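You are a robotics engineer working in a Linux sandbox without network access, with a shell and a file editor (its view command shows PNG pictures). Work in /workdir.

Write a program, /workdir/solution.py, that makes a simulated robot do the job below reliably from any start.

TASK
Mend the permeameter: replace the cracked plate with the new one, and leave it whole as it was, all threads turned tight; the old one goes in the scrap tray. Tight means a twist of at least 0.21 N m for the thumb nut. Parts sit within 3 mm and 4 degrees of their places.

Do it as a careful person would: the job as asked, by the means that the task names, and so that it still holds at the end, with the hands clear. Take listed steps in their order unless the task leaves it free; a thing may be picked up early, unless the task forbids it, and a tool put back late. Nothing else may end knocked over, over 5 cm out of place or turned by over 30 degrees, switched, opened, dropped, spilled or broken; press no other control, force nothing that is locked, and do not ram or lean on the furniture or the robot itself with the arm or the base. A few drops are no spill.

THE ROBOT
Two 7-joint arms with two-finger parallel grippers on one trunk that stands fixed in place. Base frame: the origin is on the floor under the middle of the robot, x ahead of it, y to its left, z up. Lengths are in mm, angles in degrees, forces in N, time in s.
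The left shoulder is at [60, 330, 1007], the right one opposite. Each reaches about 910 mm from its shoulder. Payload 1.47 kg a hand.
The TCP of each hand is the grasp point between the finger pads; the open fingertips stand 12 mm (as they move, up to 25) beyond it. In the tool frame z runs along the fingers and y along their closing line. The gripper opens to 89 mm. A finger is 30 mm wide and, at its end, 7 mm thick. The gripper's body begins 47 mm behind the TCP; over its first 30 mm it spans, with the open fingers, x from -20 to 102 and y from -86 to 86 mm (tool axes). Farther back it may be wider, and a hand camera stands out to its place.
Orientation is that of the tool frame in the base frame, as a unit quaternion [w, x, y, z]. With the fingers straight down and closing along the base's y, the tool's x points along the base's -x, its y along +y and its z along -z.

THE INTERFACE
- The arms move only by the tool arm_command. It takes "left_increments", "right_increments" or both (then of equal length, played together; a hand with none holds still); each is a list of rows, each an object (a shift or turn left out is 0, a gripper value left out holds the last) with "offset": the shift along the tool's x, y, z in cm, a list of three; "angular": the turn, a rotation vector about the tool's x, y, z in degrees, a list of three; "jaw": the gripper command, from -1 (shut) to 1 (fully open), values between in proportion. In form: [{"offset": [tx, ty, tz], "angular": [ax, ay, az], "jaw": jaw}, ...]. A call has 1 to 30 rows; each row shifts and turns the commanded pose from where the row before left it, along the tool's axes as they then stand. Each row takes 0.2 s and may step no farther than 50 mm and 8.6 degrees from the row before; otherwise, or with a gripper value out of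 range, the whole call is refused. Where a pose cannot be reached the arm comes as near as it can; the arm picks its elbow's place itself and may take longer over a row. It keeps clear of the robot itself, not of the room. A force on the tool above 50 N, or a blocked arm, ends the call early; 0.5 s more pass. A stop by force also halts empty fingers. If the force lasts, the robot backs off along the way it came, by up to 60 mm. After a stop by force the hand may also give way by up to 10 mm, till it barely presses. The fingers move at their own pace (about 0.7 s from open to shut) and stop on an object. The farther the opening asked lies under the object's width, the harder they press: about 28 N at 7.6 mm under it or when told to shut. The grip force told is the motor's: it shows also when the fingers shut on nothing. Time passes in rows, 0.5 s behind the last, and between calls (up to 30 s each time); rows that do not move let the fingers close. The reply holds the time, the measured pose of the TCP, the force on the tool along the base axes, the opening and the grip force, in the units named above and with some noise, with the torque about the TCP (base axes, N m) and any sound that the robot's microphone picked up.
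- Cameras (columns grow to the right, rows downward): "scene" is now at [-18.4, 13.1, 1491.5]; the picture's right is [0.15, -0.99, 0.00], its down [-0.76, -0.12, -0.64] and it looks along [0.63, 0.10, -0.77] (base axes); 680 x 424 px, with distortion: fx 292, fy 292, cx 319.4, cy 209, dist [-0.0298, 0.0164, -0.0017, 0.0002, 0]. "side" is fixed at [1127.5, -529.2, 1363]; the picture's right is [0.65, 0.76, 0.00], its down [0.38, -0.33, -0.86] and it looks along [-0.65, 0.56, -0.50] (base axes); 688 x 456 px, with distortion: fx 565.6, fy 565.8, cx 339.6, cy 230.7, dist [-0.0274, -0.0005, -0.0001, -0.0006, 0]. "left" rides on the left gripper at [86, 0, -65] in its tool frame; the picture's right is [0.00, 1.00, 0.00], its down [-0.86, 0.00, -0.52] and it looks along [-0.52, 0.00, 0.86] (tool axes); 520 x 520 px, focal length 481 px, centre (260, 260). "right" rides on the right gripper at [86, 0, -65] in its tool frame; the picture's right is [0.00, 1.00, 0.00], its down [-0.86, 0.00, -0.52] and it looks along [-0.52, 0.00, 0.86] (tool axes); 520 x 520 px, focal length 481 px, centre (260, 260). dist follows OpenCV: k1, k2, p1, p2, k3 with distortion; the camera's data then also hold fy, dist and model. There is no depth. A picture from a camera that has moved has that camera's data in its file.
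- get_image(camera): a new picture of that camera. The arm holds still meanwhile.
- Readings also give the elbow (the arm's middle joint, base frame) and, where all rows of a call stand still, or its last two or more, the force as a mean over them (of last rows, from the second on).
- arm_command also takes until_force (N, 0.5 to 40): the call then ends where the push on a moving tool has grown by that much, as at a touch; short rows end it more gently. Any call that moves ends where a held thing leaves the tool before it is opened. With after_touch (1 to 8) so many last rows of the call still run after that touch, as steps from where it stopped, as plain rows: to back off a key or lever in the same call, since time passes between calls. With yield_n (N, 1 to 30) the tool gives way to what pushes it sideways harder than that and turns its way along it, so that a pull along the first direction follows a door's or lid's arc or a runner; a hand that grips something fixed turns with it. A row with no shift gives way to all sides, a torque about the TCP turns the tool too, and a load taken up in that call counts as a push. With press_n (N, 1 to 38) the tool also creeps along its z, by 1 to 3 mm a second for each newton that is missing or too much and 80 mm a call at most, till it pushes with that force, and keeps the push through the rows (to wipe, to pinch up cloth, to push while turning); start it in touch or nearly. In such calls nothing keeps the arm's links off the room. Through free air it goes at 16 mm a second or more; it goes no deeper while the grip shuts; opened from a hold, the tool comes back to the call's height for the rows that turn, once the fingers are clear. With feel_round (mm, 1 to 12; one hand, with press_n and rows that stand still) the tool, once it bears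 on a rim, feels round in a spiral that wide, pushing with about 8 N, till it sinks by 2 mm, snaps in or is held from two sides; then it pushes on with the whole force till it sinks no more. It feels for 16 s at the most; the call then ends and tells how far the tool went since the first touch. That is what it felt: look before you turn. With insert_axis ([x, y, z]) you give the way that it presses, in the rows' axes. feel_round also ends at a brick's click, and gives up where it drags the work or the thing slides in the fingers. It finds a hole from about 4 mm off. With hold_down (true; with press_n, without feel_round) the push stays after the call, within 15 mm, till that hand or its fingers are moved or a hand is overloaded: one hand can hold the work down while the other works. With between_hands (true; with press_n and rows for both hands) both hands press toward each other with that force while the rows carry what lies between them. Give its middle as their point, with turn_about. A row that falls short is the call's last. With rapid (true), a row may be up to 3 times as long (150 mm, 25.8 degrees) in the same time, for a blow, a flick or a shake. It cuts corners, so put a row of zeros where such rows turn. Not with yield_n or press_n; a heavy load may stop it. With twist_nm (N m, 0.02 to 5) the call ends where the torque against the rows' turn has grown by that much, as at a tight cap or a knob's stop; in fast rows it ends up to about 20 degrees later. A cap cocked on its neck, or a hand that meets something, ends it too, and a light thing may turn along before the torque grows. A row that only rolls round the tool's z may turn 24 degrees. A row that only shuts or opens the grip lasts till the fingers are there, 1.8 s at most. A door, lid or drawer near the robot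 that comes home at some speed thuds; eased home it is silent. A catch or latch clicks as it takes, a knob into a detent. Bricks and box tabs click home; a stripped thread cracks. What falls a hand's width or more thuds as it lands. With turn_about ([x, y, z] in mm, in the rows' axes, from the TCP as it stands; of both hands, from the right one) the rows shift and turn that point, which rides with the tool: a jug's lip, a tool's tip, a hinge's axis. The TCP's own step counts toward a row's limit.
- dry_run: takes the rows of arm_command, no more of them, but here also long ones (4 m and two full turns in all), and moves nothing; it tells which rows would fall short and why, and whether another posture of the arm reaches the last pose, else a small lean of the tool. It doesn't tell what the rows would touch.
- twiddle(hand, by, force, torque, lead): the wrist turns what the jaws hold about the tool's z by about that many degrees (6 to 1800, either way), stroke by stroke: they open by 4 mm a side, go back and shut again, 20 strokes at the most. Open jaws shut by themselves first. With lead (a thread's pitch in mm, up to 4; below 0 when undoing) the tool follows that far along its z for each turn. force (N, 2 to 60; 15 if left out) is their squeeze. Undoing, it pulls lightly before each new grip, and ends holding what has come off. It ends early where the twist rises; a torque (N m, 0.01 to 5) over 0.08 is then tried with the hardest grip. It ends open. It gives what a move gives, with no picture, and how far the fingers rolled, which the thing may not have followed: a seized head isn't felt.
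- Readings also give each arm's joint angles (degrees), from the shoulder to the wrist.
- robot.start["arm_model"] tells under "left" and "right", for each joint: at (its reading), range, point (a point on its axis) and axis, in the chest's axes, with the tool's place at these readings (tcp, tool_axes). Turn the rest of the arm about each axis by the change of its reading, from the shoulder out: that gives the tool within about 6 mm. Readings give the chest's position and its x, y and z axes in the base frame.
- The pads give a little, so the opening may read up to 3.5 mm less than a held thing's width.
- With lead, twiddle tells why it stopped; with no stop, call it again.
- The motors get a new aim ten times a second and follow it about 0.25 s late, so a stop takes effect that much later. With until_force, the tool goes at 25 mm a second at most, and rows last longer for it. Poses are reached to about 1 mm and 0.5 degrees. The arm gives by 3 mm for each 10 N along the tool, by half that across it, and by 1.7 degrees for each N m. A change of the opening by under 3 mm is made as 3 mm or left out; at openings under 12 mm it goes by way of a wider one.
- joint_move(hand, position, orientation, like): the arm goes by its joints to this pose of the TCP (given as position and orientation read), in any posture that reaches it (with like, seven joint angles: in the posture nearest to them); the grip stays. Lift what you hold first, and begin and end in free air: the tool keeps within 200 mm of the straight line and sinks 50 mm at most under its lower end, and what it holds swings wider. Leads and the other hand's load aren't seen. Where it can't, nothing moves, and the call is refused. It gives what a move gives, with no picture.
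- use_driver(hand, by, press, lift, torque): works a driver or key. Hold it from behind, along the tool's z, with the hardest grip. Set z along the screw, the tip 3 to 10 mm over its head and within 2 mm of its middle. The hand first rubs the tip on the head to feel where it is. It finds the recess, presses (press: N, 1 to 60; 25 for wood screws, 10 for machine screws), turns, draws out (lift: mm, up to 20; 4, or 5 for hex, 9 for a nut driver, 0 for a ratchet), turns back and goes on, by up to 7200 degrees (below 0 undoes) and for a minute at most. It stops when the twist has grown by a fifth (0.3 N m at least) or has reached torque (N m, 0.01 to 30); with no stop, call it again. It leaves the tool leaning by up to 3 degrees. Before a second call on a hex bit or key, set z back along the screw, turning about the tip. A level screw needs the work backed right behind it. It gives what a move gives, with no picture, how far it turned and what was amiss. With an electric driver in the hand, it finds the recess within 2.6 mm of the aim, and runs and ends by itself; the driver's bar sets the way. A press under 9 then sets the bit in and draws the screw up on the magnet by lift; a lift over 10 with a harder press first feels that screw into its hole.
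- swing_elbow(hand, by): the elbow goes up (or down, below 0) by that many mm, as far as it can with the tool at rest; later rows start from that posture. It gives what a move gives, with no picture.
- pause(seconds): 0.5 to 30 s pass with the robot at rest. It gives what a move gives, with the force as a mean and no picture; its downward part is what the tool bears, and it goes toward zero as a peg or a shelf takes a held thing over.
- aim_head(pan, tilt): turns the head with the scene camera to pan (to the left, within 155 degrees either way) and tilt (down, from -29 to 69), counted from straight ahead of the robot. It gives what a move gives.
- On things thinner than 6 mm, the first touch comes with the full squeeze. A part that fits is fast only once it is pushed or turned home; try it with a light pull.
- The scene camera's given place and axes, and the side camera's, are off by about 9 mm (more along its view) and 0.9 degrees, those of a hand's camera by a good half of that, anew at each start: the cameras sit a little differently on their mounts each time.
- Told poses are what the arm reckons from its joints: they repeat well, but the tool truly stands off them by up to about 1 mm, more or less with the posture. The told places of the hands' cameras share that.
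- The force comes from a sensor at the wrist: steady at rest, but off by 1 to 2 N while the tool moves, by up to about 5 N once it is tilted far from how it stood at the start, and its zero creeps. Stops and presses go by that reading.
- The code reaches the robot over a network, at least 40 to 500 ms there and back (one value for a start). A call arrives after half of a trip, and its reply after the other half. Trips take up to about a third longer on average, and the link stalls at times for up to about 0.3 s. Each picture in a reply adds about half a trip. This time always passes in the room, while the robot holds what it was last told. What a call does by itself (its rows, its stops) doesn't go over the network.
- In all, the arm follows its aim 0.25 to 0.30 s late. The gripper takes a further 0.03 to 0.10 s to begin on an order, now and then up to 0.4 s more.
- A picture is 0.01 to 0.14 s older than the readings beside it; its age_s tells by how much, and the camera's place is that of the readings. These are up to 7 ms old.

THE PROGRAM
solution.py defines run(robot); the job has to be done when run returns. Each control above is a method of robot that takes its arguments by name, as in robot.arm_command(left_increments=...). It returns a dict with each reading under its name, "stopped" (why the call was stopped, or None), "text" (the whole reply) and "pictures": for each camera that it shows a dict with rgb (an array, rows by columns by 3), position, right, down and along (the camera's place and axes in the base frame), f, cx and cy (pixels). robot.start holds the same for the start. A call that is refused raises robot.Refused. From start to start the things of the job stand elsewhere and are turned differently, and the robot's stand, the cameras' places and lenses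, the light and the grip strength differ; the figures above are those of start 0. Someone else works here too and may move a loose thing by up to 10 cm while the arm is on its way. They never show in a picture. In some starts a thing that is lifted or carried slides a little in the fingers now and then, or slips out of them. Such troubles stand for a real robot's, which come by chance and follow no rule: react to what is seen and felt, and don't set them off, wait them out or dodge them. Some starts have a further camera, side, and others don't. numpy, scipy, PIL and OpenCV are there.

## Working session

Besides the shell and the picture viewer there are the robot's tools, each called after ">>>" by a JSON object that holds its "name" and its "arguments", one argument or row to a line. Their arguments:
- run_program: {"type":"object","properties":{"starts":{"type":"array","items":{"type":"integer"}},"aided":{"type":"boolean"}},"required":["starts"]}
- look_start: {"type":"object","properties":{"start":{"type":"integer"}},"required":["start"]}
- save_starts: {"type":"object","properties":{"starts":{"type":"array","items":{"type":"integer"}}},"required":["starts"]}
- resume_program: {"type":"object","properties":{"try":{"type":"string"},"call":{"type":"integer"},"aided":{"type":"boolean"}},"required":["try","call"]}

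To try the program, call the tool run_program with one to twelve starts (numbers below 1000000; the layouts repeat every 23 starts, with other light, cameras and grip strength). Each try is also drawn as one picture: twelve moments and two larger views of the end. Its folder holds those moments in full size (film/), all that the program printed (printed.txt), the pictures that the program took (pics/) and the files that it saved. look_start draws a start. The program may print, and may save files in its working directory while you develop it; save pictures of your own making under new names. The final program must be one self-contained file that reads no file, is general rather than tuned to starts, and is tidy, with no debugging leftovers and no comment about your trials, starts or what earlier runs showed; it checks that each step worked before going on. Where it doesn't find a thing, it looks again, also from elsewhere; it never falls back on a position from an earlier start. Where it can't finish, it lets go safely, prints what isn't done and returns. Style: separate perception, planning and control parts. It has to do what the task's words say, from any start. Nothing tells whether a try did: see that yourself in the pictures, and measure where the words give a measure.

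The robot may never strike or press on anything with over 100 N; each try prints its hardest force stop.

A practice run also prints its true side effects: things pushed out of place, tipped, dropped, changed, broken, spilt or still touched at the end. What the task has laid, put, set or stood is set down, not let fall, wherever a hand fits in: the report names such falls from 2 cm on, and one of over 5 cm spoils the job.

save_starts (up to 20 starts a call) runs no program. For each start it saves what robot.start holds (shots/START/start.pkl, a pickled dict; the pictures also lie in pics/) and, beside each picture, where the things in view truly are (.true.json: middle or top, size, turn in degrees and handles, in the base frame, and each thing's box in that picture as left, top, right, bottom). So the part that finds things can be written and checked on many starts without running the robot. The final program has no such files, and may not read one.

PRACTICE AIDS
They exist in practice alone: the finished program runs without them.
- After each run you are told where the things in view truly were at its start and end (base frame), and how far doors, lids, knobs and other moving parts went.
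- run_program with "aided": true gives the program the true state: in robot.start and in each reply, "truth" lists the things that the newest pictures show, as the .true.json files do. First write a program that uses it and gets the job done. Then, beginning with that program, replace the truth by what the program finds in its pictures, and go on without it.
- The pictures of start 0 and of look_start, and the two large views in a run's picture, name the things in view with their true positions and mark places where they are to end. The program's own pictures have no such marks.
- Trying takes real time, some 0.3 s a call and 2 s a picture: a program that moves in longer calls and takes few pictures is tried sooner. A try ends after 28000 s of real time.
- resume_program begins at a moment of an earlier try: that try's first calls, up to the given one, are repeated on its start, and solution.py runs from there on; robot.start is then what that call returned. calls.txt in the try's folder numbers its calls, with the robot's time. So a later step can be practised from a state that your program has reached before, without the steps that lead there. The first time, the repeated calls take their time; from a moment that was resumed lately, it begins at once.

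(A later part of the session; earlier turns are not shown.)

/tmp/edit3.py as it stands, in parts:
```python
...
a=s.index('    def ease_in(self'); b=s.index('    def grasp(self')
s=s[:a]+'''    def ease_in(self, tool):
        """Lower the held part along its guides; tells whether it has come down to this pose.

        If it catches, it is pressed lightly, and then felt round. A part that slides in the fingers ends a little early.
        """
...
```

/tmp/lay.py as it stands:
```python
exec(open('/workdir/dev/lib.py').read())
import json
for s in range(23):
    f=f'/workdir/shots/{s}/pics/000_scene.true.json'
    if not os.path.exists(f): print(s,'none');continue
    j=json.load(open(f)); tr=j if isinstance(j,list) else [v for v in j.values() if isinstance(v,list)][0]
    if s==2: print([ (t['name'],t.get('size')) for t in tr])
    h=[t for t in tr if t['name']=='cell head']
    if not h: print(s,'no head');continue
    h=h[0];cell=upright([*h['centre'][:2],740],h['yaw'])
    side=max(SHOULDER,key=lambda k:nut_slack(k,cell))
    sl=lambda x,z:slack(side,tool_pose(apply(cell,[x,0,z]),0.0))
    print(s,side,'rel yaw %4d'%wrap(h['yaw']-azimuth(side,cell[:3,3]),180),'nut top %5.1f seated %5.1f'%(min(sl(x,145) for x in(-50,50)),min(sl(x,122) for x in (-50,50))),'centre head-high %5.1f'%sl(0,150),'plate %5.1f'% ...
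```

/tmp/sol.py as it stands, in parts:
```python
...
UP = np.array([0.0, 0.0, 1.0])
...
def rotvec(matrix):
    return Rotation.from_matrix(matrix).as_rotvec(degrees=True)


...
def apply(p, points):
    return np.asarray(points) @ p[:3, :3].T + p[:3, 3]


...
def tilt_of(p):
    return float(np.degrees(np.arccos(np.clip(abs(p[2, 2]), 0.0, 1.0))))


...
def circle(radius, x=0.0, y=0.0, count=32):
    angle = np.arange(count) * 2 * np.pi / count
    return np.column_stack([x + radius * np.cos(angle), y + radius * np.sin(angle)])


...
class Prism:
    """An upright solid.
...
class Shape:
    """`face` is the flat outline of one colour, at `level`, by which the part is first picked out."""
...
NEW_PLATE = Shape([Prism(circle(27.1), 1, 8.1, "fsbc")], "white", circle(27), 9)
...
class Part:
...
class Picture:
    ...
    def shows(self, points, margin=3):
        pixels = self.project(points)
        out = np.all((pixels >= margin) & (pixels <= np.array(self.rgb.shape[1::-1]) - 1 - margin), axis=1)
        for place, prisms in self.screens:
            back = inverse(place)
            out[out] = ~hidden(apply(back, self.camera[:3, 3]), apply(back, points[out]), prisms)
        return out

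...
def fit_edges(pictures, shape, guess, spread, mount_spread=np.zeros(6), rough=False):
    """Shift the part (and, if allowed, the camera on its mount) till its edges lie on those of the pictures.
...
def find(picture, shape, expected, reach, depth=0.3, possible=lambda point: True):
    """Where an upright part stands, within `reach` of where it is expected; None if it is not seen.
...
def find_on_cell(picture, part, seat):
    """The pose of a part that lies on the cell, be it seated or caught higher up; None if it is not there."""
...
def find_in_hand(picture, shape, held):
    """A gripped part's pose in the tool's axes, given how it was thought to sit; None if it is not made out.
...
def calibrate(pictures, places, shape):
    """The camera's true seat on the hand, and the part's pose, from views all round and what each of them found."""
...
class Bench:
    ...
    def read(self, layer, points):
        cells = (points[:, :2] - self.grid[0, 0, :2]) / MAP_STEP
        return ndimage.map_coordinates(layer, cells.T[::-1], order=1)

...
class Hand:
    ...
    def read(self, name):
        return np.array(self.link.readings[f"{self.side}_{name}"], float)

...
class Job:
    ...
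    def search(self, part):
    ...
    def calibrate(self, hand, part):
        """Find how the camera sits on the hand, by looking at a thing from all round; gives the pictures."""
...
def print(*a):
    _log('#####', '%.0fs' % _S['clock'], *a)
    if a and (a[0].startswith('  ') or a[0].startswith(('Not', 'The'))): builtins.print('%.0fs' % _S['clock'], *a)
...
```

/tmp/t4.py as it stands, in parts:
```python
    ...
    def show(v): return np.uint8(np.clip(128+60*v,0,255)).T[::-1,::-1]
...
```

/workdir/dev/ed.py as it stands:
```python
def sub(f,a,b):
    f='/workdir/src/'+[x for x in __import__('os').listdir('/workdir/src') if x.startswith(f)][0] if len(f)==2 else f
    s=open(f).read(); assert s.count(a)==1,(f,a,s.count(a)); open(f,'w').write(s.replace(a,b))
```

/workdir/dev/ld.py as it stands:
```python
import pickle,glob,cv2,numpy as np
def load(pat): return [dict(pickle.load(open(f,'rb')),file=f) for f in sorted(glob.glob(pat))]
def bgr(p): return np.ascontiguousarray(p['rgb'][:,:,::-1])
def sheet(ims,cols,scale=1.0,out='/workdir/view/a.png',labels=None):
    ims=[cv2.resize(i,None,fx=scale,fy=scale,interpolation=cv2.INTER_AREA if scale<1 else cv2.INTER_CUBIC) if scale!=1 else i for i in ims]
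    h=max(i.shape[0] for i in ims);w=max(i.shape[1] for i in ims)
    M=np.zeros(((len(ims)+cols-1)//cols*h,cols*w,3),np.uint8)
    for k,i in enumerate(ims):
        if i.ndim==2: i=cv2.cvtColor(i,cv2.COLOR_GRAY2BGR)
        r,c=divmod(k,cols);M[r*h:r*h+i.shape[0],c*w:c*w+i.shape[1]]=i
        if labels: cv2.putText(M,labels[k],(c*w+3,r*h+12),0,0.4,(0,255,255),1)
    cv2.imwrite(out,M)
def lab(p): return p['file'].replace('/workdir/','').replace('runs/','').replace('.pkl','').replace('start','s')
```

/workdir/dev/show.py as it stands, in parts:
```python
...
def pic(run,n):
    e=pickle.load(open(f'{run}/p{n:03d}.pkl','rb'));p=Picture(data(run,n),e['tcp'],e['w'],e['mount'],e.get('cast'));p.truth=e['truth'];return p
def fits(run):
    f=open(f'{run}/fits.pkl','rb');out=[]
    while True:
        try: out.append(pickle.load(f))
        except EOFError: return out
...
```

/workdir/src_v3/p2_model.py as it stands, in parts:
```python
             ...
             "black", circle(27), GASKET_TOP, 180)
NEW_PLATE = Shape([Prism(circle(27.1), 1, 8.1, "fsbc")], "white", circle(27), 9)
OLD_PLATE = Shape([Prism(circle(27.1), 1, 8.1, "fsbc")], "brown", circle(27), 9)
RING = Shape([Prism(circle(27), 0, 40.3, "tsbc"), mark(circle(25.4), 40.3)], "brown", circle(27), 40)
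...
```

```bash
cd /workdir && python /tmp/lay.py; cat dev/show.py; cat dev/lib.py
```

```text
0 right rel yaw   15 nut top  62.3 seated  66.7 centre head-high 108.3 plate 123.5
1 right rel yaw  -75 nut top  -1.9 seated   2.1 centre head-high  11.4 plate  24.3
[('cell base', [155.0, 90.0, 109.0]), ('new plate', [54.0, 54.0, 9.0]), ('brass soil ring', [54.0, 54.0, 40.0]), ('cell head', [132.0, 58.0, 42.0]), ('thumb nut', [32.0, 32.0, 16.0]), ('thumb nut', [32.0, 32.0, 16.0]), ('cracked plate', [54.0, 54.0, 9.0]), ('scrap', [144.0, 109.0])]
2 left rel yaw  -68 nut top  67.2 seated  71.7 centre head-high  85.7 plate 100.3
3 left rel yaw   54 nut top 103.9 seated 108.7 centre head-high 132.5 plate 148.5
4 left rel yaw   77 nut top   9.5 seated  13.5 centre head-high  20.3 plate  33.4
5 left rel yaw   60 nut top  10.7 seated  14.8 centre head-high  35.2 plate  48.6
6 left rel yaw   26 nut top -11.2 seated  -7.2 centre head-high  32.1 plate  45.4
7 left rel yaw   63 nut top  34.4 seated  38.6 centre head-high  56.9 plate  70.8
8 left rel yaw  -58 nut top  69.2 seated  73.7 centre head-high  95.1 plate 110.0
9 left rel yaw   73 nut top 120.8 seated 125.8 centre head-high 135.1 plate 151.2
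10 right rel yaw   74 nut top  14.6 seated  18.7 centre head-high  28.6 plate  41.8
11 left rel yaw   -3 nut top   3.1 seated   7.1 centre head-high  50.9 plate  64.7
12 left rel yaw   66 nut top  87.4 seated  92.0 centre head-high 107.4 plate 122.6
13 left rel yaw  -85 nut top  77.9 seated  82.4 centre head-high  82.6 plate  97.1
14 left rel yaw   67 nut top 108.8 seated 113.7 centre head-high 128.0 plate 143.9
15 left rel yaw   80 nut top  77.8 seated  82.3 centre head-high  86.8 plate 101.5
16 left rel yaw  -51 nut top  49.1 seated  53.4 centre head-high  79.6 plate  94.1
17 left rel yaw  -85 nut top  81.6 seated  86.2 centre head-high  85.9 plate 100.5
18 left rel yaw  -87 nut top   4.5 seated   8.5 centre head-high   7.5 plate  20.3
19 left rel yaw  -59 nut top  19.1 seated  23.3 centre head-high  44.1 plate  57.7
20 left rel yaw   67 nut top  18.6 seated  22.8 centre head-high  38.1 plate  51.6
21 left rel yaw  -28 nut top  28.9 seated  33.1 centre head-high  71.2 plate  85.5
22 left rel yaw  -53 nut top  12.8 seated  16.9 centre head-high  41.9 plate  55.4
# show.py RUNDIR n n n ...  : pictures with the fits drawn in
import sys,json,pickle
exec(open('/workdir/dev/lib.py').read())
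def data(run,n):
    calls=[int(l.split()[0]) for l in open(f'{run}/calls.txt') if 'get_image' in l]
    f=sorted((g for g in glob.glob(f'{run}/pics/*.png') if '/000_' not in g),key=lambda g:int(os.path.basename(g).split('_')[0]))[calls.index(n)];d=json.load(open(f[:-4]+'.json'));d['rgb']=cv2.imread(f)[:,:,::-1].copy();return d
def pic(run,n):
    e=pickle.load(open(f'{run}/p{n:03d}.pkl','rb'));p=Picture(data(run,n),e['tcp'],e['w'],e['mount'],e.get('cast'));p.truth=e['truth'];return p
def fits(run):
    f=open(f'{run}/fits.pkl','rb');out=[]
    while True:
        try: out.append(pickle.load(f))
        except EOFError: return out
def overlay(im,p,shape,place,k,col=(0,255,0)):
    pts,_=visible_edges(p,shape,place)
    for q in (p.project(apply(place,pts))+0.5)*k-0.5: cv2.circle(im,tuple(int(v*16) for v in q),14,col,-1,cv2.LINE_AA,4)
def base(run,n,k=1):
    return cv2.resize(np.uint8(255*(data(run,n)['rgb'][:,:,::-1]/255)**0.75),None,fx=k,fy=k,interpolation=cv2.INTER_CUBIC)
if __name__=='__main__':
    ims=[];labs=[]
    for a in sys.argv[1:]:
        if not a.isdigit(): run='/workdir/runs/'+a;F=fits(run);continue
        n=int(a);im=base(run,n);p=pic(run,n)
        for name,m,screens,place,prisms,args in F:
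            if m==n and place is not None:
                p.screens=[(pl,[Prism(*q) for q in ps]) for pl,ps in screens]
                overlay(im,p,Shape([Prism(*q) for q in prisms],'',None,20),place,1,{'find_cell':(0,255,255),'find_in_hand':(255,0,255)}.get(name,(0,255,0)))
        ims.append(im);labs.append(f'{run[-12:]} #{n}')
    sheet(ims,min(len(ims),3),labels=labs)
import sys,os;sys.path[:0]=['/workdir/dev']
from ld import *
for f in sorted(glob.glob('/workdir/src/p[1-9]_*.py')): exec(compile(open(f).read(),f,'exec'))
np.set_printoptions(suppress=True,linewidth=200,precision=2)
def T(p,name): return [t for t in p['truth'] if t['name']==name]
def draw(pic,scale=2):
    im=cv2.resize(np.ascontiguousarray(np.uint8(np.clip(pic.rgb*1.3,0,255))[:,:,::-1]),None,fx=scale,fy=scale,interpolation=cv2.INTER_CUBIC)
    if hasattr(pic,'dbg'):
        for p,n,o,w in zip(*pic.dbg[:4]):
            c=(0,255,0) if w>0 and abs(o)<1.5 else (0,0,255)
            q=(p+0.5)*scale-0.5
            cv2.circle(im,tuple(int(v*16) for v in q),int(16*0.6*scale),c,-1,cv2.LINE_AA,4)
    return im
def groups(pics):
    G={}
    for p in pics:
        px,n,o,w,pts,world=p.dbg
        mm=np.linalg.norm(world-p.camera[:3,3],axis=1)/p.focal[0]
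        for t,oo,ww in zip(p.tags,o*mm,w*(abs(o)<2.5)): G.setdefault(t,[]).append((oo,ww))
    return G
def regress(acc,pic,shape,place,pre=''):
    pts,tan=visible_edges(pic,shape,place)
    if not len(pts): return
    px=pic.project(apply(place,pts));n=(pic.project(apply(place,pts+0.1*tan))-px)[:,::-1]*[1,-1];n/=np.linalg.norm(n,axis=1,keepdims=True)
    o,w=edge_offsets(pic,px,n,2.0)
    out=np.cross(tan,UP)
    for i,t in enumerate(pic.tags):
        if t.endswith('s'):
            d=pts[i,:2]-shape.prisms[int(t[:-1])].outline.mean(0);out[i]=np.r_[d/np.linalg.norm(d),0]
    a=np.sum((pic.project(apply(place,pts+out))-px)*n,1);b=np.sum((pic.project(apply(place,pts+UP))-px)*n,1)
    for i,t in enumerate(pic.tags):
        k=pre+t
        if len(shape.prisms[int(t[:-1])].outline)==4 and not t.endswith('s'): k+='x' if abs(out[i,0])>.5 else 'y'
        acc.setdefault(k,[]).append((a[i],b[i],o[i],w[i]))
def report(acc):
    for k,v in sorted(acc.items()):
        v=np.array(v);x=np.zeros(2)
        for it in range(8):
            w=v[:,3]/(1+((v[:,2]-v[:,:2]@x)/0.8)**2);A=v[:,:2]
            x=np.linalg.solve(A.T@(w[:,None]*A)+1e-1*np.eye(2),A.T@(w*v[:,2]))
        r=v[:,2]-v[:,:2]@x
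        print('%-10s n %5d  grow %.2f  up %.2f   med|r| %.2f px  w %.2f'%(k,len(v),*x,np.median(abs(r)),v[:,3].mean()))
def seen(shape,others):
    return Shape(list(shape.prisms),shape.colour,shape.face,shape.level,shape.period)
def P(d,mount=np.eye(4)):
    if d.get('cam')=='scene': return Picture(d)
    return Picture(d,d['tool'][:3,3] if 'tool' in d else d['tcp'],d['w'],mount)
def mute(ps,z): return [Prism(p.outline,p.low+z,p.high+z,'') for p in ps]
```

```bash
cd /workdir && python dev/show.py 024_start7 150 153 156 159 162 166
```

```text
(no output)
```

View /workdir/view/a.png

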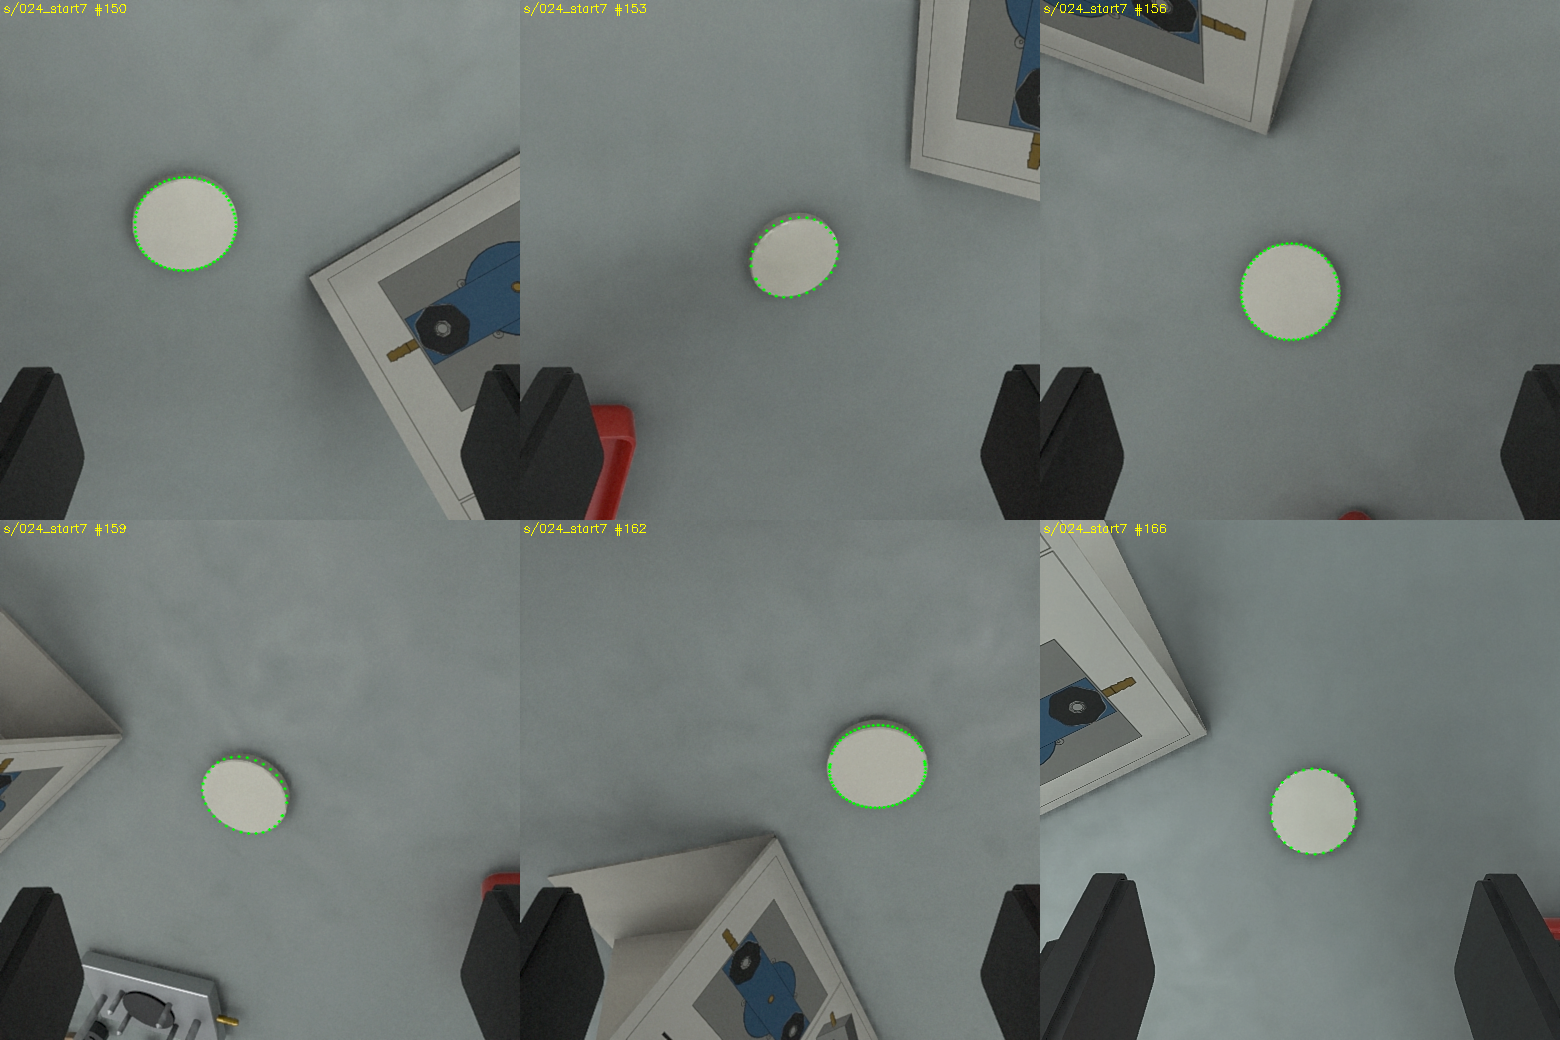

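```bash
cd /workdir && nproc && cat > dev/bp.py <<'EOF'
# benchmark of plate models on saved pictures
exec(open('/workdir/dev/show.py').read().split("if __name__")[0])
import re
from multiprocessing import Pool
def cases(label):
    out=[]
    for run in sorted(glob.glob('/workdir/runs/01[6-9]_*')+glob.glob('/workdir/runs/02*')):
        if not os.path.exists(run+'/fits.pkl'): continue
        ns=[int(m.group(1)) for m in re.finditer(r'find #(\d+): '+label+' (?:at|NONE)',open(run+'/log.txt').read())]
        seen=set();k=0
        for name,m,screens,place,prisms,args in fits(run):
            if name=='find' and m in ns and len(prisms)==1 and abs(prisms[0][2]-8.1)<.01 and m not in seen and m>30 and k<12:
                seen.add(m);out.append((run,m,screens,args[0]));k+=1
    return out
def prep(c,label):
    run,m,screens,exp=c
    p=pic(run,m);p.screens=[(pl,[Prism(*q) for q in ps]) for pl,ps in screens]
    t=[t for t in p.truth or [] if t['name']==label]
    cal=np.abs(p.camera-p.told).max()>1e-6
    return p,(np.array(t[0]['centre']) if t else None),cal,exp
EOF
cat > /tmp/b1.py <<'EOF'
exec(open('/workdir/dev/bp.py').read())
label=sys.argv[1];col={'new plate':'white','cracked plate':'brown'}[label]
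V={'fsb':Shape([Prism(circle(27.1),1,8.1,'fsbc')],col,circle(27),9),
   'tsb':Shape([Prism(circle(27.1),1,8.1,'tsbc')],col,circle(27),9),
   'top':Shape([Prism(circle(27.1),8.1,8.1,'tc')],col,circle(27),9)}
def one(c):
    try: p,t,cal,exp=prep(c,label)
    except Exception as e: return None
    if t is None or not p.shows(t[None],50)[0]: return None
    r={}
    for k,s in V.items():
        f=find(p,s,exp,130,0.3 if cal else 12)
        r[k]=None if f is None else (f[:3,3]-t+[0,0,4.5],fit_edges([p],s,f,np.zeros(6)).support)
    e=p.camera[:3,3]-t
    return c[0][-12:],c[1],cal,np.degrees(np.arccos(e[2]/np.linalg.norm(e))),np.linalg.norm(e),r
if __name__=='__main__':
    C=cases(label);print(len(C))
    with Pool() as P_: R=[r for r in P_.map(one,C) if r]
    pickle.dump(R,open('/tmp/b1_%s.pkl'%col,'wb'))
    for cal in (True,False):
        for k in V:
            e=np.array([np.hypot(*r[5][k][0][:2]) for r in R if r[2]==cal and r[5][k]]);s=np.array([r[5][k][1] for r in R if r[2]==cal and r[5][k]])
            print(cal,k,'n',len(e),'none',sum(1 for r in R if r[2]==cal and not r[5][k]),'err pct',np.percentile(e,[50,90,97,100]),'sup pct',np.percentile(s,[0,3,10,50]))
EOF
export OMP_NUM_THREADS=1; time python /tmp/b1.py "new plate"; time python /tmp/b1.py "cracked plate"
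```

```text
2
130
True fsb n 106 none 0 err pct [0.67 1.59 2.37 2.67] sup pct [0.78 0.8  0.83 0.94]
True tsb n 106 none 0 err pct [0.69 1.59 2.36 2.67] sup pct [0.78 0.8  0.83 0.94]
True top n 106 none 0 err pct [0.7  1.55 2.34 2.64] sup pct [0.94 0.98 0.99 1.  ]
False fsb n 20 none 0 err pct [ 5.31  8.81  9.99 11.34] sup pct [0.65 0.65 0.65 0.87]
False tsb n 17 none 3 err pct [2.94 6.41 7.54 8.01] sup pct [0.63 0.66 0.73 0.93]
False top n 20 none 0 err pct [2.85 3.3  3.47 3.63] sup pct [1. 1. 1. 1.]
208
True fsb n 88 none 0 err pct [0.69 1.47 1.92 2.24] sup pct [0.86 0.88 0.91 0.97]
True tsb n 88 none 0 err pct [0.72 1.47 1.91 2.25] sup pct [0.88 0.88 0.91 0.97]
True top n 87 none 1 err pct [0.68 1.6  2.03 2.31] sup pct [0.97 0.97 0.98 1.  ]
False fsb n 120 none 0 err pct [3.99 6.52 8.08 8.99] sup pct [0.76 0.9  0.92 0.97]
False tsb n 120 none 0 err pct [4.07 6.4  7.66 8.63] sup pct [0.86 0.91 0.94 0.98]
False top n 120 none 0 err pct [4.27 5.93 7.05 7.6 ] sup pct [0.97 0.98 1.   1.  ]
real	0m20.224s
user	0m35.091s
sys	0m1.877s

real	0m21.901s
user	0m36.256s
sys	0m2.076s
```

```bash
cd /workdir && cat > /tmp/b2.py <<'EOF'
exec(open('/workdir/dev/bp.py').read())
label=sys.argv[1];fn=sys.argv[2];col={'new plate':'white','cracked plate':'brown'}[label]
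V={'fsb':Shape([Prism(circle(27.1),1,8.1,'fsbc')],col,circle(27),9),
   'tsb':Shape([Prism(circle(27.1),1,8.1,'tsbc')],col,circle(27),9),
   'top':Shape([Prism(circle(27.1),8.1,8.1,'tc'),Prism(circle(27.1),1,8.1,'')],col,circle(27),9),
   'both':Shape([Prism(circle(27.1),8.1,8.1,'tc'),Prism(circle(27.1),1,8.1,'sb')],col,circle(27),9)}
def cases2():
    out=[]
    for run in sorted(glob.glob('/workdir/runs/01[7-9]_*')+glob.glob('/workdir/runs/02*')):
        if not os.path.exists(run+'/fits.pkl'): continue
        ns=[int(m.group(1)) for m in re.finditer(fn+r' #(\d+): '+label+' (?:at|NONE)',open(run+'/log.txt').read())]
        out+=[(run,m,screens,args[0]) for name,m,screens,place,prisms,args in fits(run) if name==fn and m in ns][:8]
    return out
def one(c):
    try: p,t,cal,exp=prep(c,label)
    except Exception as e: return None
    if t is None: return None
    r={}
    for k,s in V.items():
        if fn=='find_in_hand':
            f=find_in_hand(p,s,exp);f=None if f is None else p.tool@f
        else: f=find_on_cell(p,Part('x',s,54,.5,(0,0,22),45),exp)
        r[k]=None if f is None else (apply(f,4.5*UP)-t,fit_edges([p],s,f,np.zeros(6)).support,tilt_of(f))
    return c[0][-12:],c[1],r
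if __name__=='__main__':
    C=cases2();print(label,fn,len(C))
    with Pool() as P_: R=[r for r in P_.map(one,C) if r]
    for k in V:
        e=np.array([r[2][k][0] for r in R if r[2][k]]);s=np.array([r[2][k][1] for r in R if r[2][k]])
        print(k,'n',len(e),'none',[r[:2] for r in R if not r[2][k]][:6],'xy',np.percentile(np.hypot(e[:,0],e[:,1]),[50,90,97,100]),'z',np.percentile(e[:,2],[0,5,50,95,100]),'sup',np.percentile(s,[0,3,10,50]))
    for r in R:
        if any(v is None or np.linalg.norm(v[0])>2.3 for v in r[2].values()): print(r[0],r[1],*['%s %s'%(k,None if v is None else '%s %.2f t%.0f'%(np.round(v[0],1),v[1],v[2])) for k,v in r[2].items()])
EOF
export OMP_NUM_THREADS=1; for l in "new plate" "cracked plate"; do for f in find_in_hand find_on_cell; do python /tmp/b2.py "$l" $f | cut -c1-220 | head -24; done; done
```

```text
new plate find_in_hand 75
fsb n 75 none [] xy [0.84 1.41 2.   3.48] z [-0.8  -0.52  0.72  1.58  2.03] sup [0.71 0.73 0.8  0.88]
tsb n 75 none [] xy [0.79 1.38 2.06 3.45] z [-0.82 -0.49  0.67  1.58  1.98] sup [0.7  0.72 0.8  0.9 ]
top n 75 none [] xy [0.98 2.64 3.34 3.58] z [-2.39 -1.96  0.36  1.47  1.94] sup [0.61 0.66 0.82 0.91]
both n 75 none [] xy [0.83 1.64 2.49 3.42] z [-0.76 -0.47  0.72  1.64  1.99] sup [0.68 0.69 0.82 0.91]
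s/017_start0 219 fsb [ 0.2 -0.  -0.5] 0.86 t0 tsb [ 0.1 -0.1 -0.6] 0.87 t0 top [-2.3 -2.1 -2.4] 0.97 t0 both [ 0.1 -0.1 -0.6] 0.87 t0
/017_start10 219 fsb [-0.   0.2  0.1] 0.88 t1 tsb [-0.   0.2  0.1] 0.88 t1 top [-1.1  1.4 -2. ] 0.95 t1 both [-0.   0.1  0.2] 0.85 t1
/017_start10 245 fsb [ 0.2 -0.7 -0. ] 0.93 t0 tsb [ 0.2 -0.6 -0. ] 0.91 t0 top [-0.5  2.3 -2. ] 0.98 t0 both [ 0.2 -0.6 -0. ] 0.91 t0
s/017_start8 260 fsb [-0.2 -0.1  0.1] 0.87 t0 tsb [-0.1 -0.   0. ] 0.83 t0 top [-0.4  2.9 -1.7] 0.99 t0 both [-0.1 -0.   0.1] 0.84 t0
s/017_start8 270 fsb [-0.4 -0.8  1. ] 0.91 t0 tsb [-0.4 -0.8  1. ] 0.82 t0 top [-0.8  2.1 -0.9] 0.96 t0 both [-0.4 -0.8  1. ] 0.82 t0
s/017_start8 336 fsb [ 0.  -0.6  0.5] 0.84 t0 tsb [ 0.  -0.5  0.5] 0.80 t0 top [-0.2  2.1 -1. ] 0.98 t0 both [ 0.1 -0.8  0.7] 0.82 t0
s/019_start0 226 fsb [ 0.1 -0.7  0.1] 0.78 t0 tsb [ 0.  -0.8  0.1] 0.86 t0 top [-2.4 -2.6 -1.7] 0.98 t0 both [-0.  -0.8  0. ] 0.86 t0
s/019_start0 254 fsb [-0.5 -0.1 -0.6] 0.74 t0 tsb [-0.3  0.2 -0.3] 0.73 t0 top [-2.3 -1.3 -1.5] 0.72 t0 both [0.1 0.7 0.2] 0.70 t0
/019_start19 233 fsb [ 0.7 -0.7  1. ] 0.85 t0 tsb [ 0.6 -0.6  0.9] 0.83 t0 top [-0.2  2.3 -1. ] 0.96 t0 both [ 0.6 -0.7  1. ] 0.86 t0
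/019_start21 214 fsb [-0.5 -0.5  0.1] 0.91 t0 tsb [-0.6 -0.5  0. ] 0.91 t0 top [-2.7  1.7 -2.3] 0.98 t0 both [-0.6 -0.4  0. ] 0.91 t0
/019_start21 218 fsb [-0.1 -0.8 -0.1] 0.84 t0 tsb [-0.1 -0.8 -0.2] 0.85 t0 top [-2.2  1.4 -2.3] 0.90 t0 both [-0.1 -0.8 -0.2] 0.85 t0
/019_start22 180 fsb [0.9 1.  0.2] 0.85 t0 tsb [0.9 1.  0.2] 0.85 t0 top [-0.   3.6 -1.4] 0.94 t0 both [1.  0.9 0.4] 0.86 t0
s/023_start2 235 fsb [-0.6 -1.9  1.8] 0.86 t0 tsb [-0.7 -1.9  1.8] 0.93 t0 top [-0.8 -1.8  1.7] 0.93 t0 both [-0.7 -1.9  1.8] 0.94 t0
s/023_start2 264 fsb [-0.6 -1.7  1.3] 0.73 t0 tsb [-0.6 -2.   1.6] 0.71 t0 top [-0.7  0.4  0.5] 0.61 t0 both [-0.7 -2.5  2. ] 0.69 t0
s/024_start2 215 fsb [-0. -2.  2.] 0.88 t0 tsb [-0.1 -1.9  2. ] 0.92 t0 top [-0.2 -1.8  1.9] 0.92 t0 both [-0.1 -1.9  2. ] 0.92 t0
s/024_start2 218 fsb [-0.7 -0.9  1.4] 0.72 t0 tsb [-0.8 -1.2  1.6] 0.70 t0 top [-0.9  1.   0.7] 0.69 t0 both [-0.8 -1.7  2. ] 0.68 t0
s/024_start3 218 fsb [3.2 1.3 0.8] 0.86 t0 tsb [3.2 1.3 0.8] 0.91 t0 top [3.1 1.3 0.7] 0.91 t0 both [3.2 1.3 0.7] 0.91 t0
s/024_start3 249 fsb [2.8 1.3 1.5] 0.85 t0 tsb [2.8 1.3 1.5] 0.89 t0 top [2.7 1.3 1.5] 0.87 t0 both [2.8 1.3 1.4] 0.89 t0
s/024_start8 248 fsb [-0.1 -1.   0.9] 0.75 t0 tsb [ 0.  -1.3  1.1] 0.72 t0 top [-0.2  1.3 -0.4] 0.65 t0 both [ 0.2 -1.8  1.5] 0.72 t0
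new plate find_on_cell 34
fsb n 34 none [] xy [0.79 1.47 1.7  1.84] z [-1.31 -1.24 -0.22  0.38  0.39] sup [0.91 0.91 0.91 0.96]
tsb n 34 none [] xy [0.56 1.48 1.7  1.83] z [-1.31 -1.22 -0.17  0.38  0.39] sup [0.79 0.82 0.87 0.96]
top n 34 none [] xy [0.6  1.54 1.75 1.76] z [-1.31 -1.22 -0.22  0.38  0.39] sup [0.84 0.88 0.88 0.92]
both n 34 none [] xy [0.56 1.5  1.71 1.81] z [-1.31 -1.22 -0.22  0.38  0.39] sup [0.84 0.84 0.88 0.9 ]
cracked plate find_in_hand 63
fsb n 57 none [('s/017_start1', 166), ('s/019_start1', 169), ('s/023_start2', 138), ('s/024_start2', 141), ('s/024_start7', 135), ('s/024_start8', 147)] xy [0.77 1.8  2.22 2.54] z [-3.31 -1.94  0.25  1.29  1.32] sup [0.7
tsb n 57 none [('s/017_start1', 166), ('s/019_start1', 169), ('s/023_start2', 138), ('s/024_start2', 141), ('s/024_start7', 135), ('s/024_start8', 147)] xy [0.68 1.64 2.04 2.73] z [-1.69 -0.97  0.25  1.29  1.33] sup [0.7
top n 58 none [('s/017_start1', 166), ('s/019_start1', 169), ('s/023_start2', 138), ('s/024_start2', 141), ('s/024_start7', 135)] xy [0.9  2.82 3.26 3.92] z [-3.19 -2.45 -0.24  1.06  1.25] sup [0.62 0.78 0.84 0.9 ]
both n 57 none [('s/017_start1', 166), ('s/019_start1', 169), ('s/023_start2', 138), ('s/024_start2', 141), ('s/024_start7', 135), ('s/024_start8', 147)] xy [0.73 1.51 2.05 2.71] z [-1.69 -0.96  0.27  1.31  1.55] sup [0.
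s/017_start0 148 fsb [-0.1 -0.1 -0.9] 0.92 t0 tsb [-0.1 -0.1 -0.9] 0.84 t0 top [-2.5 -2.1 -2.7] 0.98 t0 both [-0.1 -0.1 -0.9] 0.84 t0
s/017_start0 190 fsb [-0.6  1.2 -0.6] 0.93 t2 tsb [-0.6  1.2 -0.6] 0.80 t2 top [-2.5  1.7 -2.6] 0.96 t2 both [-0.4  1.1 -0.1] 0.82 t2
s/017_start1 166 fsb None tsb None top None both None
/017_start10 149 fsb [ 0.3 -0.2  0.5] 0.87 t0 tsb [ 0.3 -0.2  0.6] 0.80 t0 top [-0.3  2.4 -1. ] 0.98 t0 both [ 0.4 -0.5  0.8] 0.77 t0
s/017_start2 188 fsb [-2.1 -0.3 -0.1] 0.96 t3 tsb [-2.2 -0.3 -0.2] 0.97 t3 top [-2.4 -0.3 -0.4] 0.93 t3 both [-2.2 -0.3 -0.2] 0.97 t3
s/017_start8 164 fsb [-0.1 -0.6  0.2] 0.88 t0 tsb [-0.1 -0.7  0.2] 0.77 t0 top [-0.4  2.  -1.3] 0.94 t0 both [-0.1 -0.9  0.4] 0.80 t0
/018_start13 143 fsb [ 0.2 -0.4  0.3] 0.81 t0 tsb [ 0.2 -0.4  0.3] 0.78 t0 top [ 0.5  2.  -1.1] 0.86 t0 both [ 0.  -0.7  0.6] 0.79 t0
s/019_start0 191 fsb [ 0.3  1.8 -1. ] 0.93 t0 tsb [ 0.3  1.9 -1.1] 0.95 t0 top [ 0.3  2.  -1.2] 0.91 t0 both [ 0.3  1.9 -1.1] 0.94 t0
s/019_start1 169 fsb None tsb None top None both None
/019_start11 166 fsb [ 0.2 -0.8 -0.4] 0.95 t0 tsb [ 0.1 -0.8 -0.4] 0.88 t0 top [-2.8  0.6 -2.4] 0.90 t0 both [ 0.2 -0.8 -0.3] 0.87 t0
/019_start16 141 fsb [-0.8  0.  -0.5] 0.83 t0 tsb [-0.8  0.  -0.5] 0.76 t0 top [-1.7  2.3 -1.9] 0.90 t0 both [-0.7 -0.2 -0.3] 0.75 t0
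/019_start19 134 fsb [ 0.6 -0.8  1.3] 0.90 t0 tsb [ 0.6 -0.8  1.3] 0.82 t0 top [-0.2  2.2 -0.8] 0.89 t0 both [ 0.6 -0.9  1.4] 0.84 t0
/019_start20 183 fsb [-2.1 -1.3 -3.2] 0.83 t0 tsb [-0.2 -0.6 -0.5] 0.98 t0 top [-0.2 -0.6 -0.5] 0.94 t0 both [-0.2 -0.6 -0.5] 0.95 t0
/019_start20 211 fsb [-1.6 -0.7 -3.2] 0.97 t0 tsb [ 0.4  0.1 -0.3] 0.94 t0 top [ 0.5  0.1 -0.3] 0.93 t0 both [ 0.5  0.1 -0.3] 0.94 t0
/019_start20 239 fsb [-1.3 -1.2 -3.3] 0.94 t0 tsb [ 0.8 -0.5 -0.5] 0.96 t0 top [ 0.8 -0.5 -0.5] 0.92 t0 both [ 0.8 -0.5 -0.5] 0.94 t0
/019_start21 141 fsb [-0.8 -0.9 -0.9] 0.91 t0 tsb [-0.8 -0.8 -0.9] 0.87 t0 top [-3.   1.4 -3.2] 0.91 t0 both [-0.8 -0.8 -0.9] 0.87 t0
/019_start21 180 fsb [-2.5  0.2 -1.3] 0.93 t0 tsb [-2.7  0.2 -1.4] 0.95 t0 top [-3.   0.2 -1.6] 0.94 t0 both [-2.7  0.2 -1.4] 0.95 t0
/019_start22 143 fsb [ 0.6  1.5 -0.1] 0.86 t0 tsb [ 0.6  1.6 -0.1] 0.73 t0 top [-0.2  3.9 -1.6] 0.91 t0 both [0.8 1.2 0.2] 0.76 t0
s/023_start2 138 fsb None tsb None top None both None
cracked plate find_on_cell 35
fsb n 34 none [('/019_start16', 148)] xy [0.71 1.29 1.6  1.71] z [-1.31 -1.22 -0.16  0.38  0.39] sup [0.85 0.89 0.9  0.95]
tsb n 34 none [('/019_start16', 148)] xy [0.71 1.29 1.6  1.7 ] z [-1.31 -1.22 -0.16  0.38  0.39] sup [0.84 0.87 0.89 0.95]
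top n 34 none [('/019_start16', 148)] xy [0.71 1.33 1.55 1.73] z [-1.31 -1.22 -0.17  0.38  0.39] sup [0.85 0.88 0.89 0.91]
both n 34 none [('/019_start16', 148)] xy [0.71 1.34 1.7  1.79] z [-1.31 -1.22 -0.17  0.38  4.73] sup [0.82 0.82 0.85 0.9 ]
/019_start16 148 fsb None tsb None top None both None
s/023_start5 138 fsb [ 0.1 -1.  -0. ] 0.91 t0 tsb [ 0.1 -1.  -0. ] 0.91 t0 top [ 0.2 -1.1 -0. ] 0.89 t0 both [1.6 0.8 4.7] 0.90 t2
```

```bash
cd /workdir && cp -r src src_v4 && cat dev/ed.py && python - <<'EOF'
exec(open('/workdir/dev/ed.py').read())
sub('p2','''NEW_PLATE = Shape([Prism(circle(27.1), 1, 8.1, "fsbc")], "white", circle(27), 9)
OLD_PLATE = Shape([Prism(circle(27.1), 1, 8.1, "fsbc")], "brown", circle(27), 9)''','''NEW_PLATE = Shape([Prism(circle(27.1), 1, 8.1, "tsb"), Prism(circle(27.1), 8.1, 8.1, "c")], "white", circle(27), 9)
OLD_PLATE = Shape([Prism(circle(27.1), 1, 8.1, "tsbc")], "brown", circle(27), 9)''')
EOF
cat > /tmp/b3.py <<'EOF'
exec(open('/workdir/dev/bp.py').read())
def cases3():
    out=[]
    for run in sorted(glob.glob('/workdir/runs/01[6-9]_*')+glob.glob('/workdir/runs/02*')):
        if not os.path.exists(run+'/fits.pkl'): continue
        L=open(run+'/log.txt').read().split('\n');cur=[];F={m:(s,a[0]) for name,m,s,pl,pr,a in fits(run) if name=='find'};k=0
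        for i,l in enumerate(L):
            if 'get_image' in l and '<calibrate' in l:
                m=re.search(r'find #(\d+): (\w+ plate|\w+)',L[i+1])
                if m: cur.append((int(m.group(1)),m.group(2)))
            if l.strip().startswith('calibrate') and cur:
                if 'plate' in cur[0][1] and k<3: out.append((run,cur[0][1],[(n,)+F[n] for n,_ in cur],l.strip()));k+=1
                cur=[]
    return out
def one(c):
    run,label,views,line=c;shape=NEW_PLATE if 'new' in label else OLD_PLATE
    ps=[];pl=[]
    for n,s,e in views:
        p,t,cal,exp=prep((run,n,s,e),label);f=find(p,shape,exp,60,12)
        if f is not None: ps.append(p);pl.append(f)
    f=calibrate(ps,pl,shape)
    return '%s %s n%d sup %.2f err %s mount %s %s | old %s'%(run[-12:],label[:3],len(ps),f.support,np.round(f.place[:3,3]+4.5*UP-t,1),np.round(f.mount[:3,3],1),np.round(rotvec(f.mount[:3,:3]),1),line[18:])
if __name__=='__main__':
    with Pool() as P_:
        for r in P_.map(one,cases3()): print(r)
EOF
OMP_NUM_THREADS=1 python /tmp/b3.py
```

```text
def sub(f,a,b):
    f='/workdir/src/'+[x for x in __import__('os').listdir('/workdir/src') if x.startswith(f)][0] if len(f)==2 else f
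    s=open(f).read(); assert s.count(a)==1,(f,a,s.count(a)); open(f,'w').write(s.replace(a,b))
s/016_start0 cra n5 sup 0.98 err [ 0.8  0.1 -1.6] mount [ 1.  -1.5 -2.8] [-0.2 -0.2 -0. ] | old [ 1.1 -1.8 -3.9] [-0.3 -0.2  0. ] sup 0.98 [463.8   0.1 737.5]
s/016_start2 cra n5 sup 0.97 err [-1.7 -0.8  0.2] mount [-0.7 -1.  -6.1] [-0.1 -0.2 -0.2] | old [-0.5 -1.3 -6.8] [-0.1 -0.2 -0.2] sup 0.97 [ 625.2 -118.8  739. ]
s/016_start3 new n5 sup 0.86 err [ 0.3 -0.6 -0.1] mount [-2.1 -1.8 -0.4] [ 0.  -0.1  0.2] | old [-1.6 -4.5 -0.6] [-0.  -0.2 -0. ] sup 0.77 [755.1 -89.4 735.4]
s/016_start3 new n6 sup 0.83 err [ 0.2 -0.6  1.5] mount [-1.6 -1.1 -1.8] [ 0.  -0.2  0.2] | old [-1.9 -1.2 -1.9] [ 0.1 -0.2  0.2] sup 0.88 [754.2 -89.6 739.4]
s/016_start4 cra n5 sup 0.98 err [0.  0.1 0.3] mount [-3.6 -6.1  8.5] [-0.2 -0.4  0. ] | old [-3.5 -6.   7.2] [-0.2 -0.4  0. ] sup 0.99 [597.  105.1 739.6]
s/016_start6 cra n5 sup 0.99 err [ 0.6 -0.   0.2] mount [ 2.1  1.4 -5.1] [-0.1  0.  -0.5] | old [ 2.1  1.4 -5.7] [-0.1  0.  -0.5] sup 0.99 [575.5  33.  739.4]
s/017_start0 cra n5 sup 0.98 err [ 0.4  0.6 -1.4] mount [ 0.5 -1.8 -2.6] [-0.3 -0.1  0. ] | old [ 0.3 -2.1 -0.8] [ 0.  -0.  -0.1] sup 0.92 [463.1  -0.  734.7]
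/017_start10 cra n5 sup 0.97 err [-0.2 -0.3  0.5] mount [-0.4 -0.4 -6. ] [-0.1 -0.  -0.2] | old [-0.3  0.1 -5.5] [ 0.  -0.  -0.2] sup 0.96 [557.8 -84.3 739.4]
s/017_start2 cra n5 sup 0.95 err [-1.6 -0.9 -0. ] mount [-0.7 -1.7 -5.4] [-0.2 -0.2 -0.2] | old [-0.6 -1.  -4.6] [ 0.1 -0.2 -0.2] sup 0.95 [ 625.4 -117.9  738.6]
s/017_start5 cra n5 sup 0.96 err [ 0.8 -0.1 -1.3] mount [ -1.6   1.9 -10.9] [-0.2 -0.  -0. ] | old [-1.5  1.9 -9.8] [-0.  -0.  -0.1] sup 0.95 [607.8  71.9 736.9]
s/017_start7 cra n5 sup 0.99 err [-0.6 -0.  -0.3] mount [-2.2 -0.7  2.1] [-0.1 -0.1  0.2] | old [-2.2 -0.1  2.8] [ 0.1 -0.1  0.3] sup 1.00 [655.4 -42.  738.5]
s/017_start8 cra n5 sup 0.98 err [-0.7  0.7  0.3] mount [2.  1.8 6.2] [-0.   0.1 -0.3] | old [2.1 2.3 6.9] [ 0.1  0.1 -0.3] sup 0.98 [614.3 -58.3 739. ]
/018_start12 cra n5 sup 0.96 err [ 0.1 -0.2  0.6] mount [-3.2  1.3  0.8] [ 0.1 -0.1 -0.4] | old [-3.3  1.3  1.5] [ 0.1 -0.1 -0.5] sup 0.96 [546.2  98.8 739.3]
/018_start13 cra n5 sup 0.97 err [-0.1 -0.2 -0.1] mount [0.1 2.  9.1] [-0.2  0.3 -0.6] | old [0.2 2.6 9.9] [ 0.1  0.3 -0.6] sup 0.98 [550.9 120.8 738.5]
/018_start18 cra n5 sup 0.98 err [0.4 0.3 0.8] mount [-2.1 -0.3  3.6] [-0.1 -0.3 -0.2] | old [-2.  -0.1  4.6] [ 0.1 -0.3 -0.2] sup 0.97 [594.4  92.4 739.3]
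s/019_start0 cra n5 sup 0.98 err [ 0.7  0.3 -1. ] mount [ 0.4 -1.4 -3. ] [-0.3 -0.   0. ] | old [ 0.5 -0.9 -2.3] [-0.1 -0.1  0. ] sup 0.98 [463.7  -0.7 737.6]
/019_start11 cra n5 sup 0.97 err [-0.3 -0.3 -0.9] mount [-4.9  1.2 -6. ] [-0.1  0.1 -0. ] | old [-4.7  1.4 -5.4] [-0.   0.1 -0.1] sup 0.97 [547.6  18.7 737.9]
/019_start15 cra n5 sup 0.98 err [-0.1  0.6  0.7] mount [-1.  -0.9 -5.8] [ 0.1  0.  -0.4] | old [-0.9 -0.5 -5.5] [ 0.2  0.  -0.4] sup 0.98 [542.9 161.6 739.9]
/019_start16 cra n5 sup 0.98 err [-0.1  0.6  0.4] mount [-1.5 -2.6  1.6] [-0.2  0.1 -0.1] | old [-1.4 -1.7  2. ] [ 0.1  0.1 -0.1] sup 0.98 [548.9  64.6 739.3]
/019_start19 cra n5 sup 0.97 err [-0.6  0.2 -0.5] mount [-1.7 -1.4 -2.9] [-0.   0.  -0.2] | old [-1.6 -1.  -2. ] [ 0.1 -0.  -0.2] sup 0.97 [606.4  75.2 738.1]
/019_start20 cra n5 sup 0.99 err [0.3 0.2 0.7] mount [ 0.  -2.1 -3.5] [-0.  -0.   0.4] | old [ 0.2 -1.6 -3. ] [ 0.1 -0.1  0.4] sup 0.98 [ 599.3 -123.8  739.6]
/019_start21 cra n5 sup 0.99 err [-0.4  0.8 -0.7] mount [-2.6  0.6 -3.1] [-0.2 -0.2  0.7] | old [-2.6  0.8 -2.3] [-0.1 -0.1  0.6] sup 0.98 [593.6  92.8 738. ]
/023_start13 cra n5 sup 0.97 err [-0.3  0.4  0.6] mount [0.1 2.4 8.6] [-0.2  0.4 -0.5] | old [0.3 2.8 9.4] [ 0.   0.3 -0.5] sup 0.99 [552.7 120.4 739.3]
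s/023_start2 cra n5 sup 0.96 err [-1.2 -0.6  0.3] mount [-0.3 -1.4 -5.9] [-0.1 -0.3 -0.1] | old [-0.2 -0.8 -5.3] [ 0.1 -0.3 -0.1] sup 0.96 [ 624.8 -117.6  739.1]
s/023_start5 cra n5 sup 0.98 err [-0.  -0.3 -0.2] mount [ -1.7   2.2 -12. ] [-0.2  0.   0.2] | old [ -1.5   1.4 -10.5] [-0.1 -0.  -0.1] sup 0.94 [607.9  71.6 736.5]
/024_start13 cra n5 sup 0.98 err [-0.2  0.   0. ] mount [0.8 2.  9.1] [-0.2  0.2 -0.6] | old [1.  2.5 9.9] [ 0.   0.2 -0.6] sup 0.96 [551.8 121.  738.7]
s/024_start2 cra n5 sup 0.96 err [-1.3 -0.4 -0.2] mount [-0.3 -1.2 -5.7] [-0.  -0.3 -0.2] | old [-0.3 -0.7 -5.2] [ 0.1 -0.3 -0.2] sup 0.96 [ 633.7 -109.4  738.6]
s/024_start3 new n5 sup 0.84 err [ 0.3 -0.6  0.5] mount [-1.9 -1.3  0.1] [ 0.  -0.2 -0. ] | old [ -1.3  -1.3 -13.5] [-0.7 -0.3  0.2] sup 0.68 [752.5 -90.2 748.9]
s/024_start3 new n5 sup 0.87 err [ 0.4 -0.6  0.1] mount [-1.7 -1.8 -0.4] [ 0.  -0.2  0.1] | old [-2.5 -5.   0.8] [-0.2 -0.   0.1] sup 0.80 [754.7 -89.3 736.2]
s/024_start4 cra n5 sup 0.99 err [ 0.5 -0.1  0.5] mount [-4.7 -6.6  8.8] [-0.3 -0.1  0. ] | old [-4.8 -5.8  9.2] [-0.1 -0.1 -0. ] sup 0.98 [595.5 104.9 739.6]
s/024_start5 cra n5 sup 0.97 err [ 0.4 -0.7 -0.6] mount [ -1.8   2.1 -11.3] [-0.2  0.   0.1] | old [-1.8  0.9 -8.8] [-0.1  0.  -0.3] sup 0.92 [608.3  71.1 735.2]
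s/024_start7 new n5 sup 0.91 err [-0.   0.3 -0.4] mount [-2.3 -0.1  1.8] [ 0.  -0.1  0.2] | old [ -1.5   1.8 -11.8] [-0.5 -0.2  0.4] sup 0.69 [ 791.3 -112.7  749.7]
s/024_start7 new n5 sup 0.91 err [-0.2  0.3  0.4] mount [-2.8  0.1  1.3] [-0.   0.1  0.4] | old [-2.8 -1.  -4.4] [-0.4  0.1  0.2] sup 0.72 [ 793.4 -112.   742.4]
s/024_start7 new n5 sup 0.88 err [-0.1  0.3 -0.1] mount [-2.6 -0.3  1.8] [-0.   0.   0.2] | old [ -1.9   3.9 -13.3] [-0.3 -0.1  0.4] sup 0.69 [ 791.6 -112.7  752.5]
s/024_start8 cra n5 sup 0.99 err [-0.   0.2 -0.2] mount [2.3 1.4 6.6] [-0.1  0.1 -0.1] | old [2.4 1.9 7.4] [ 0.1  0.1 -0.1] sup 0.99 [606.9 -66.8 738.4]
```

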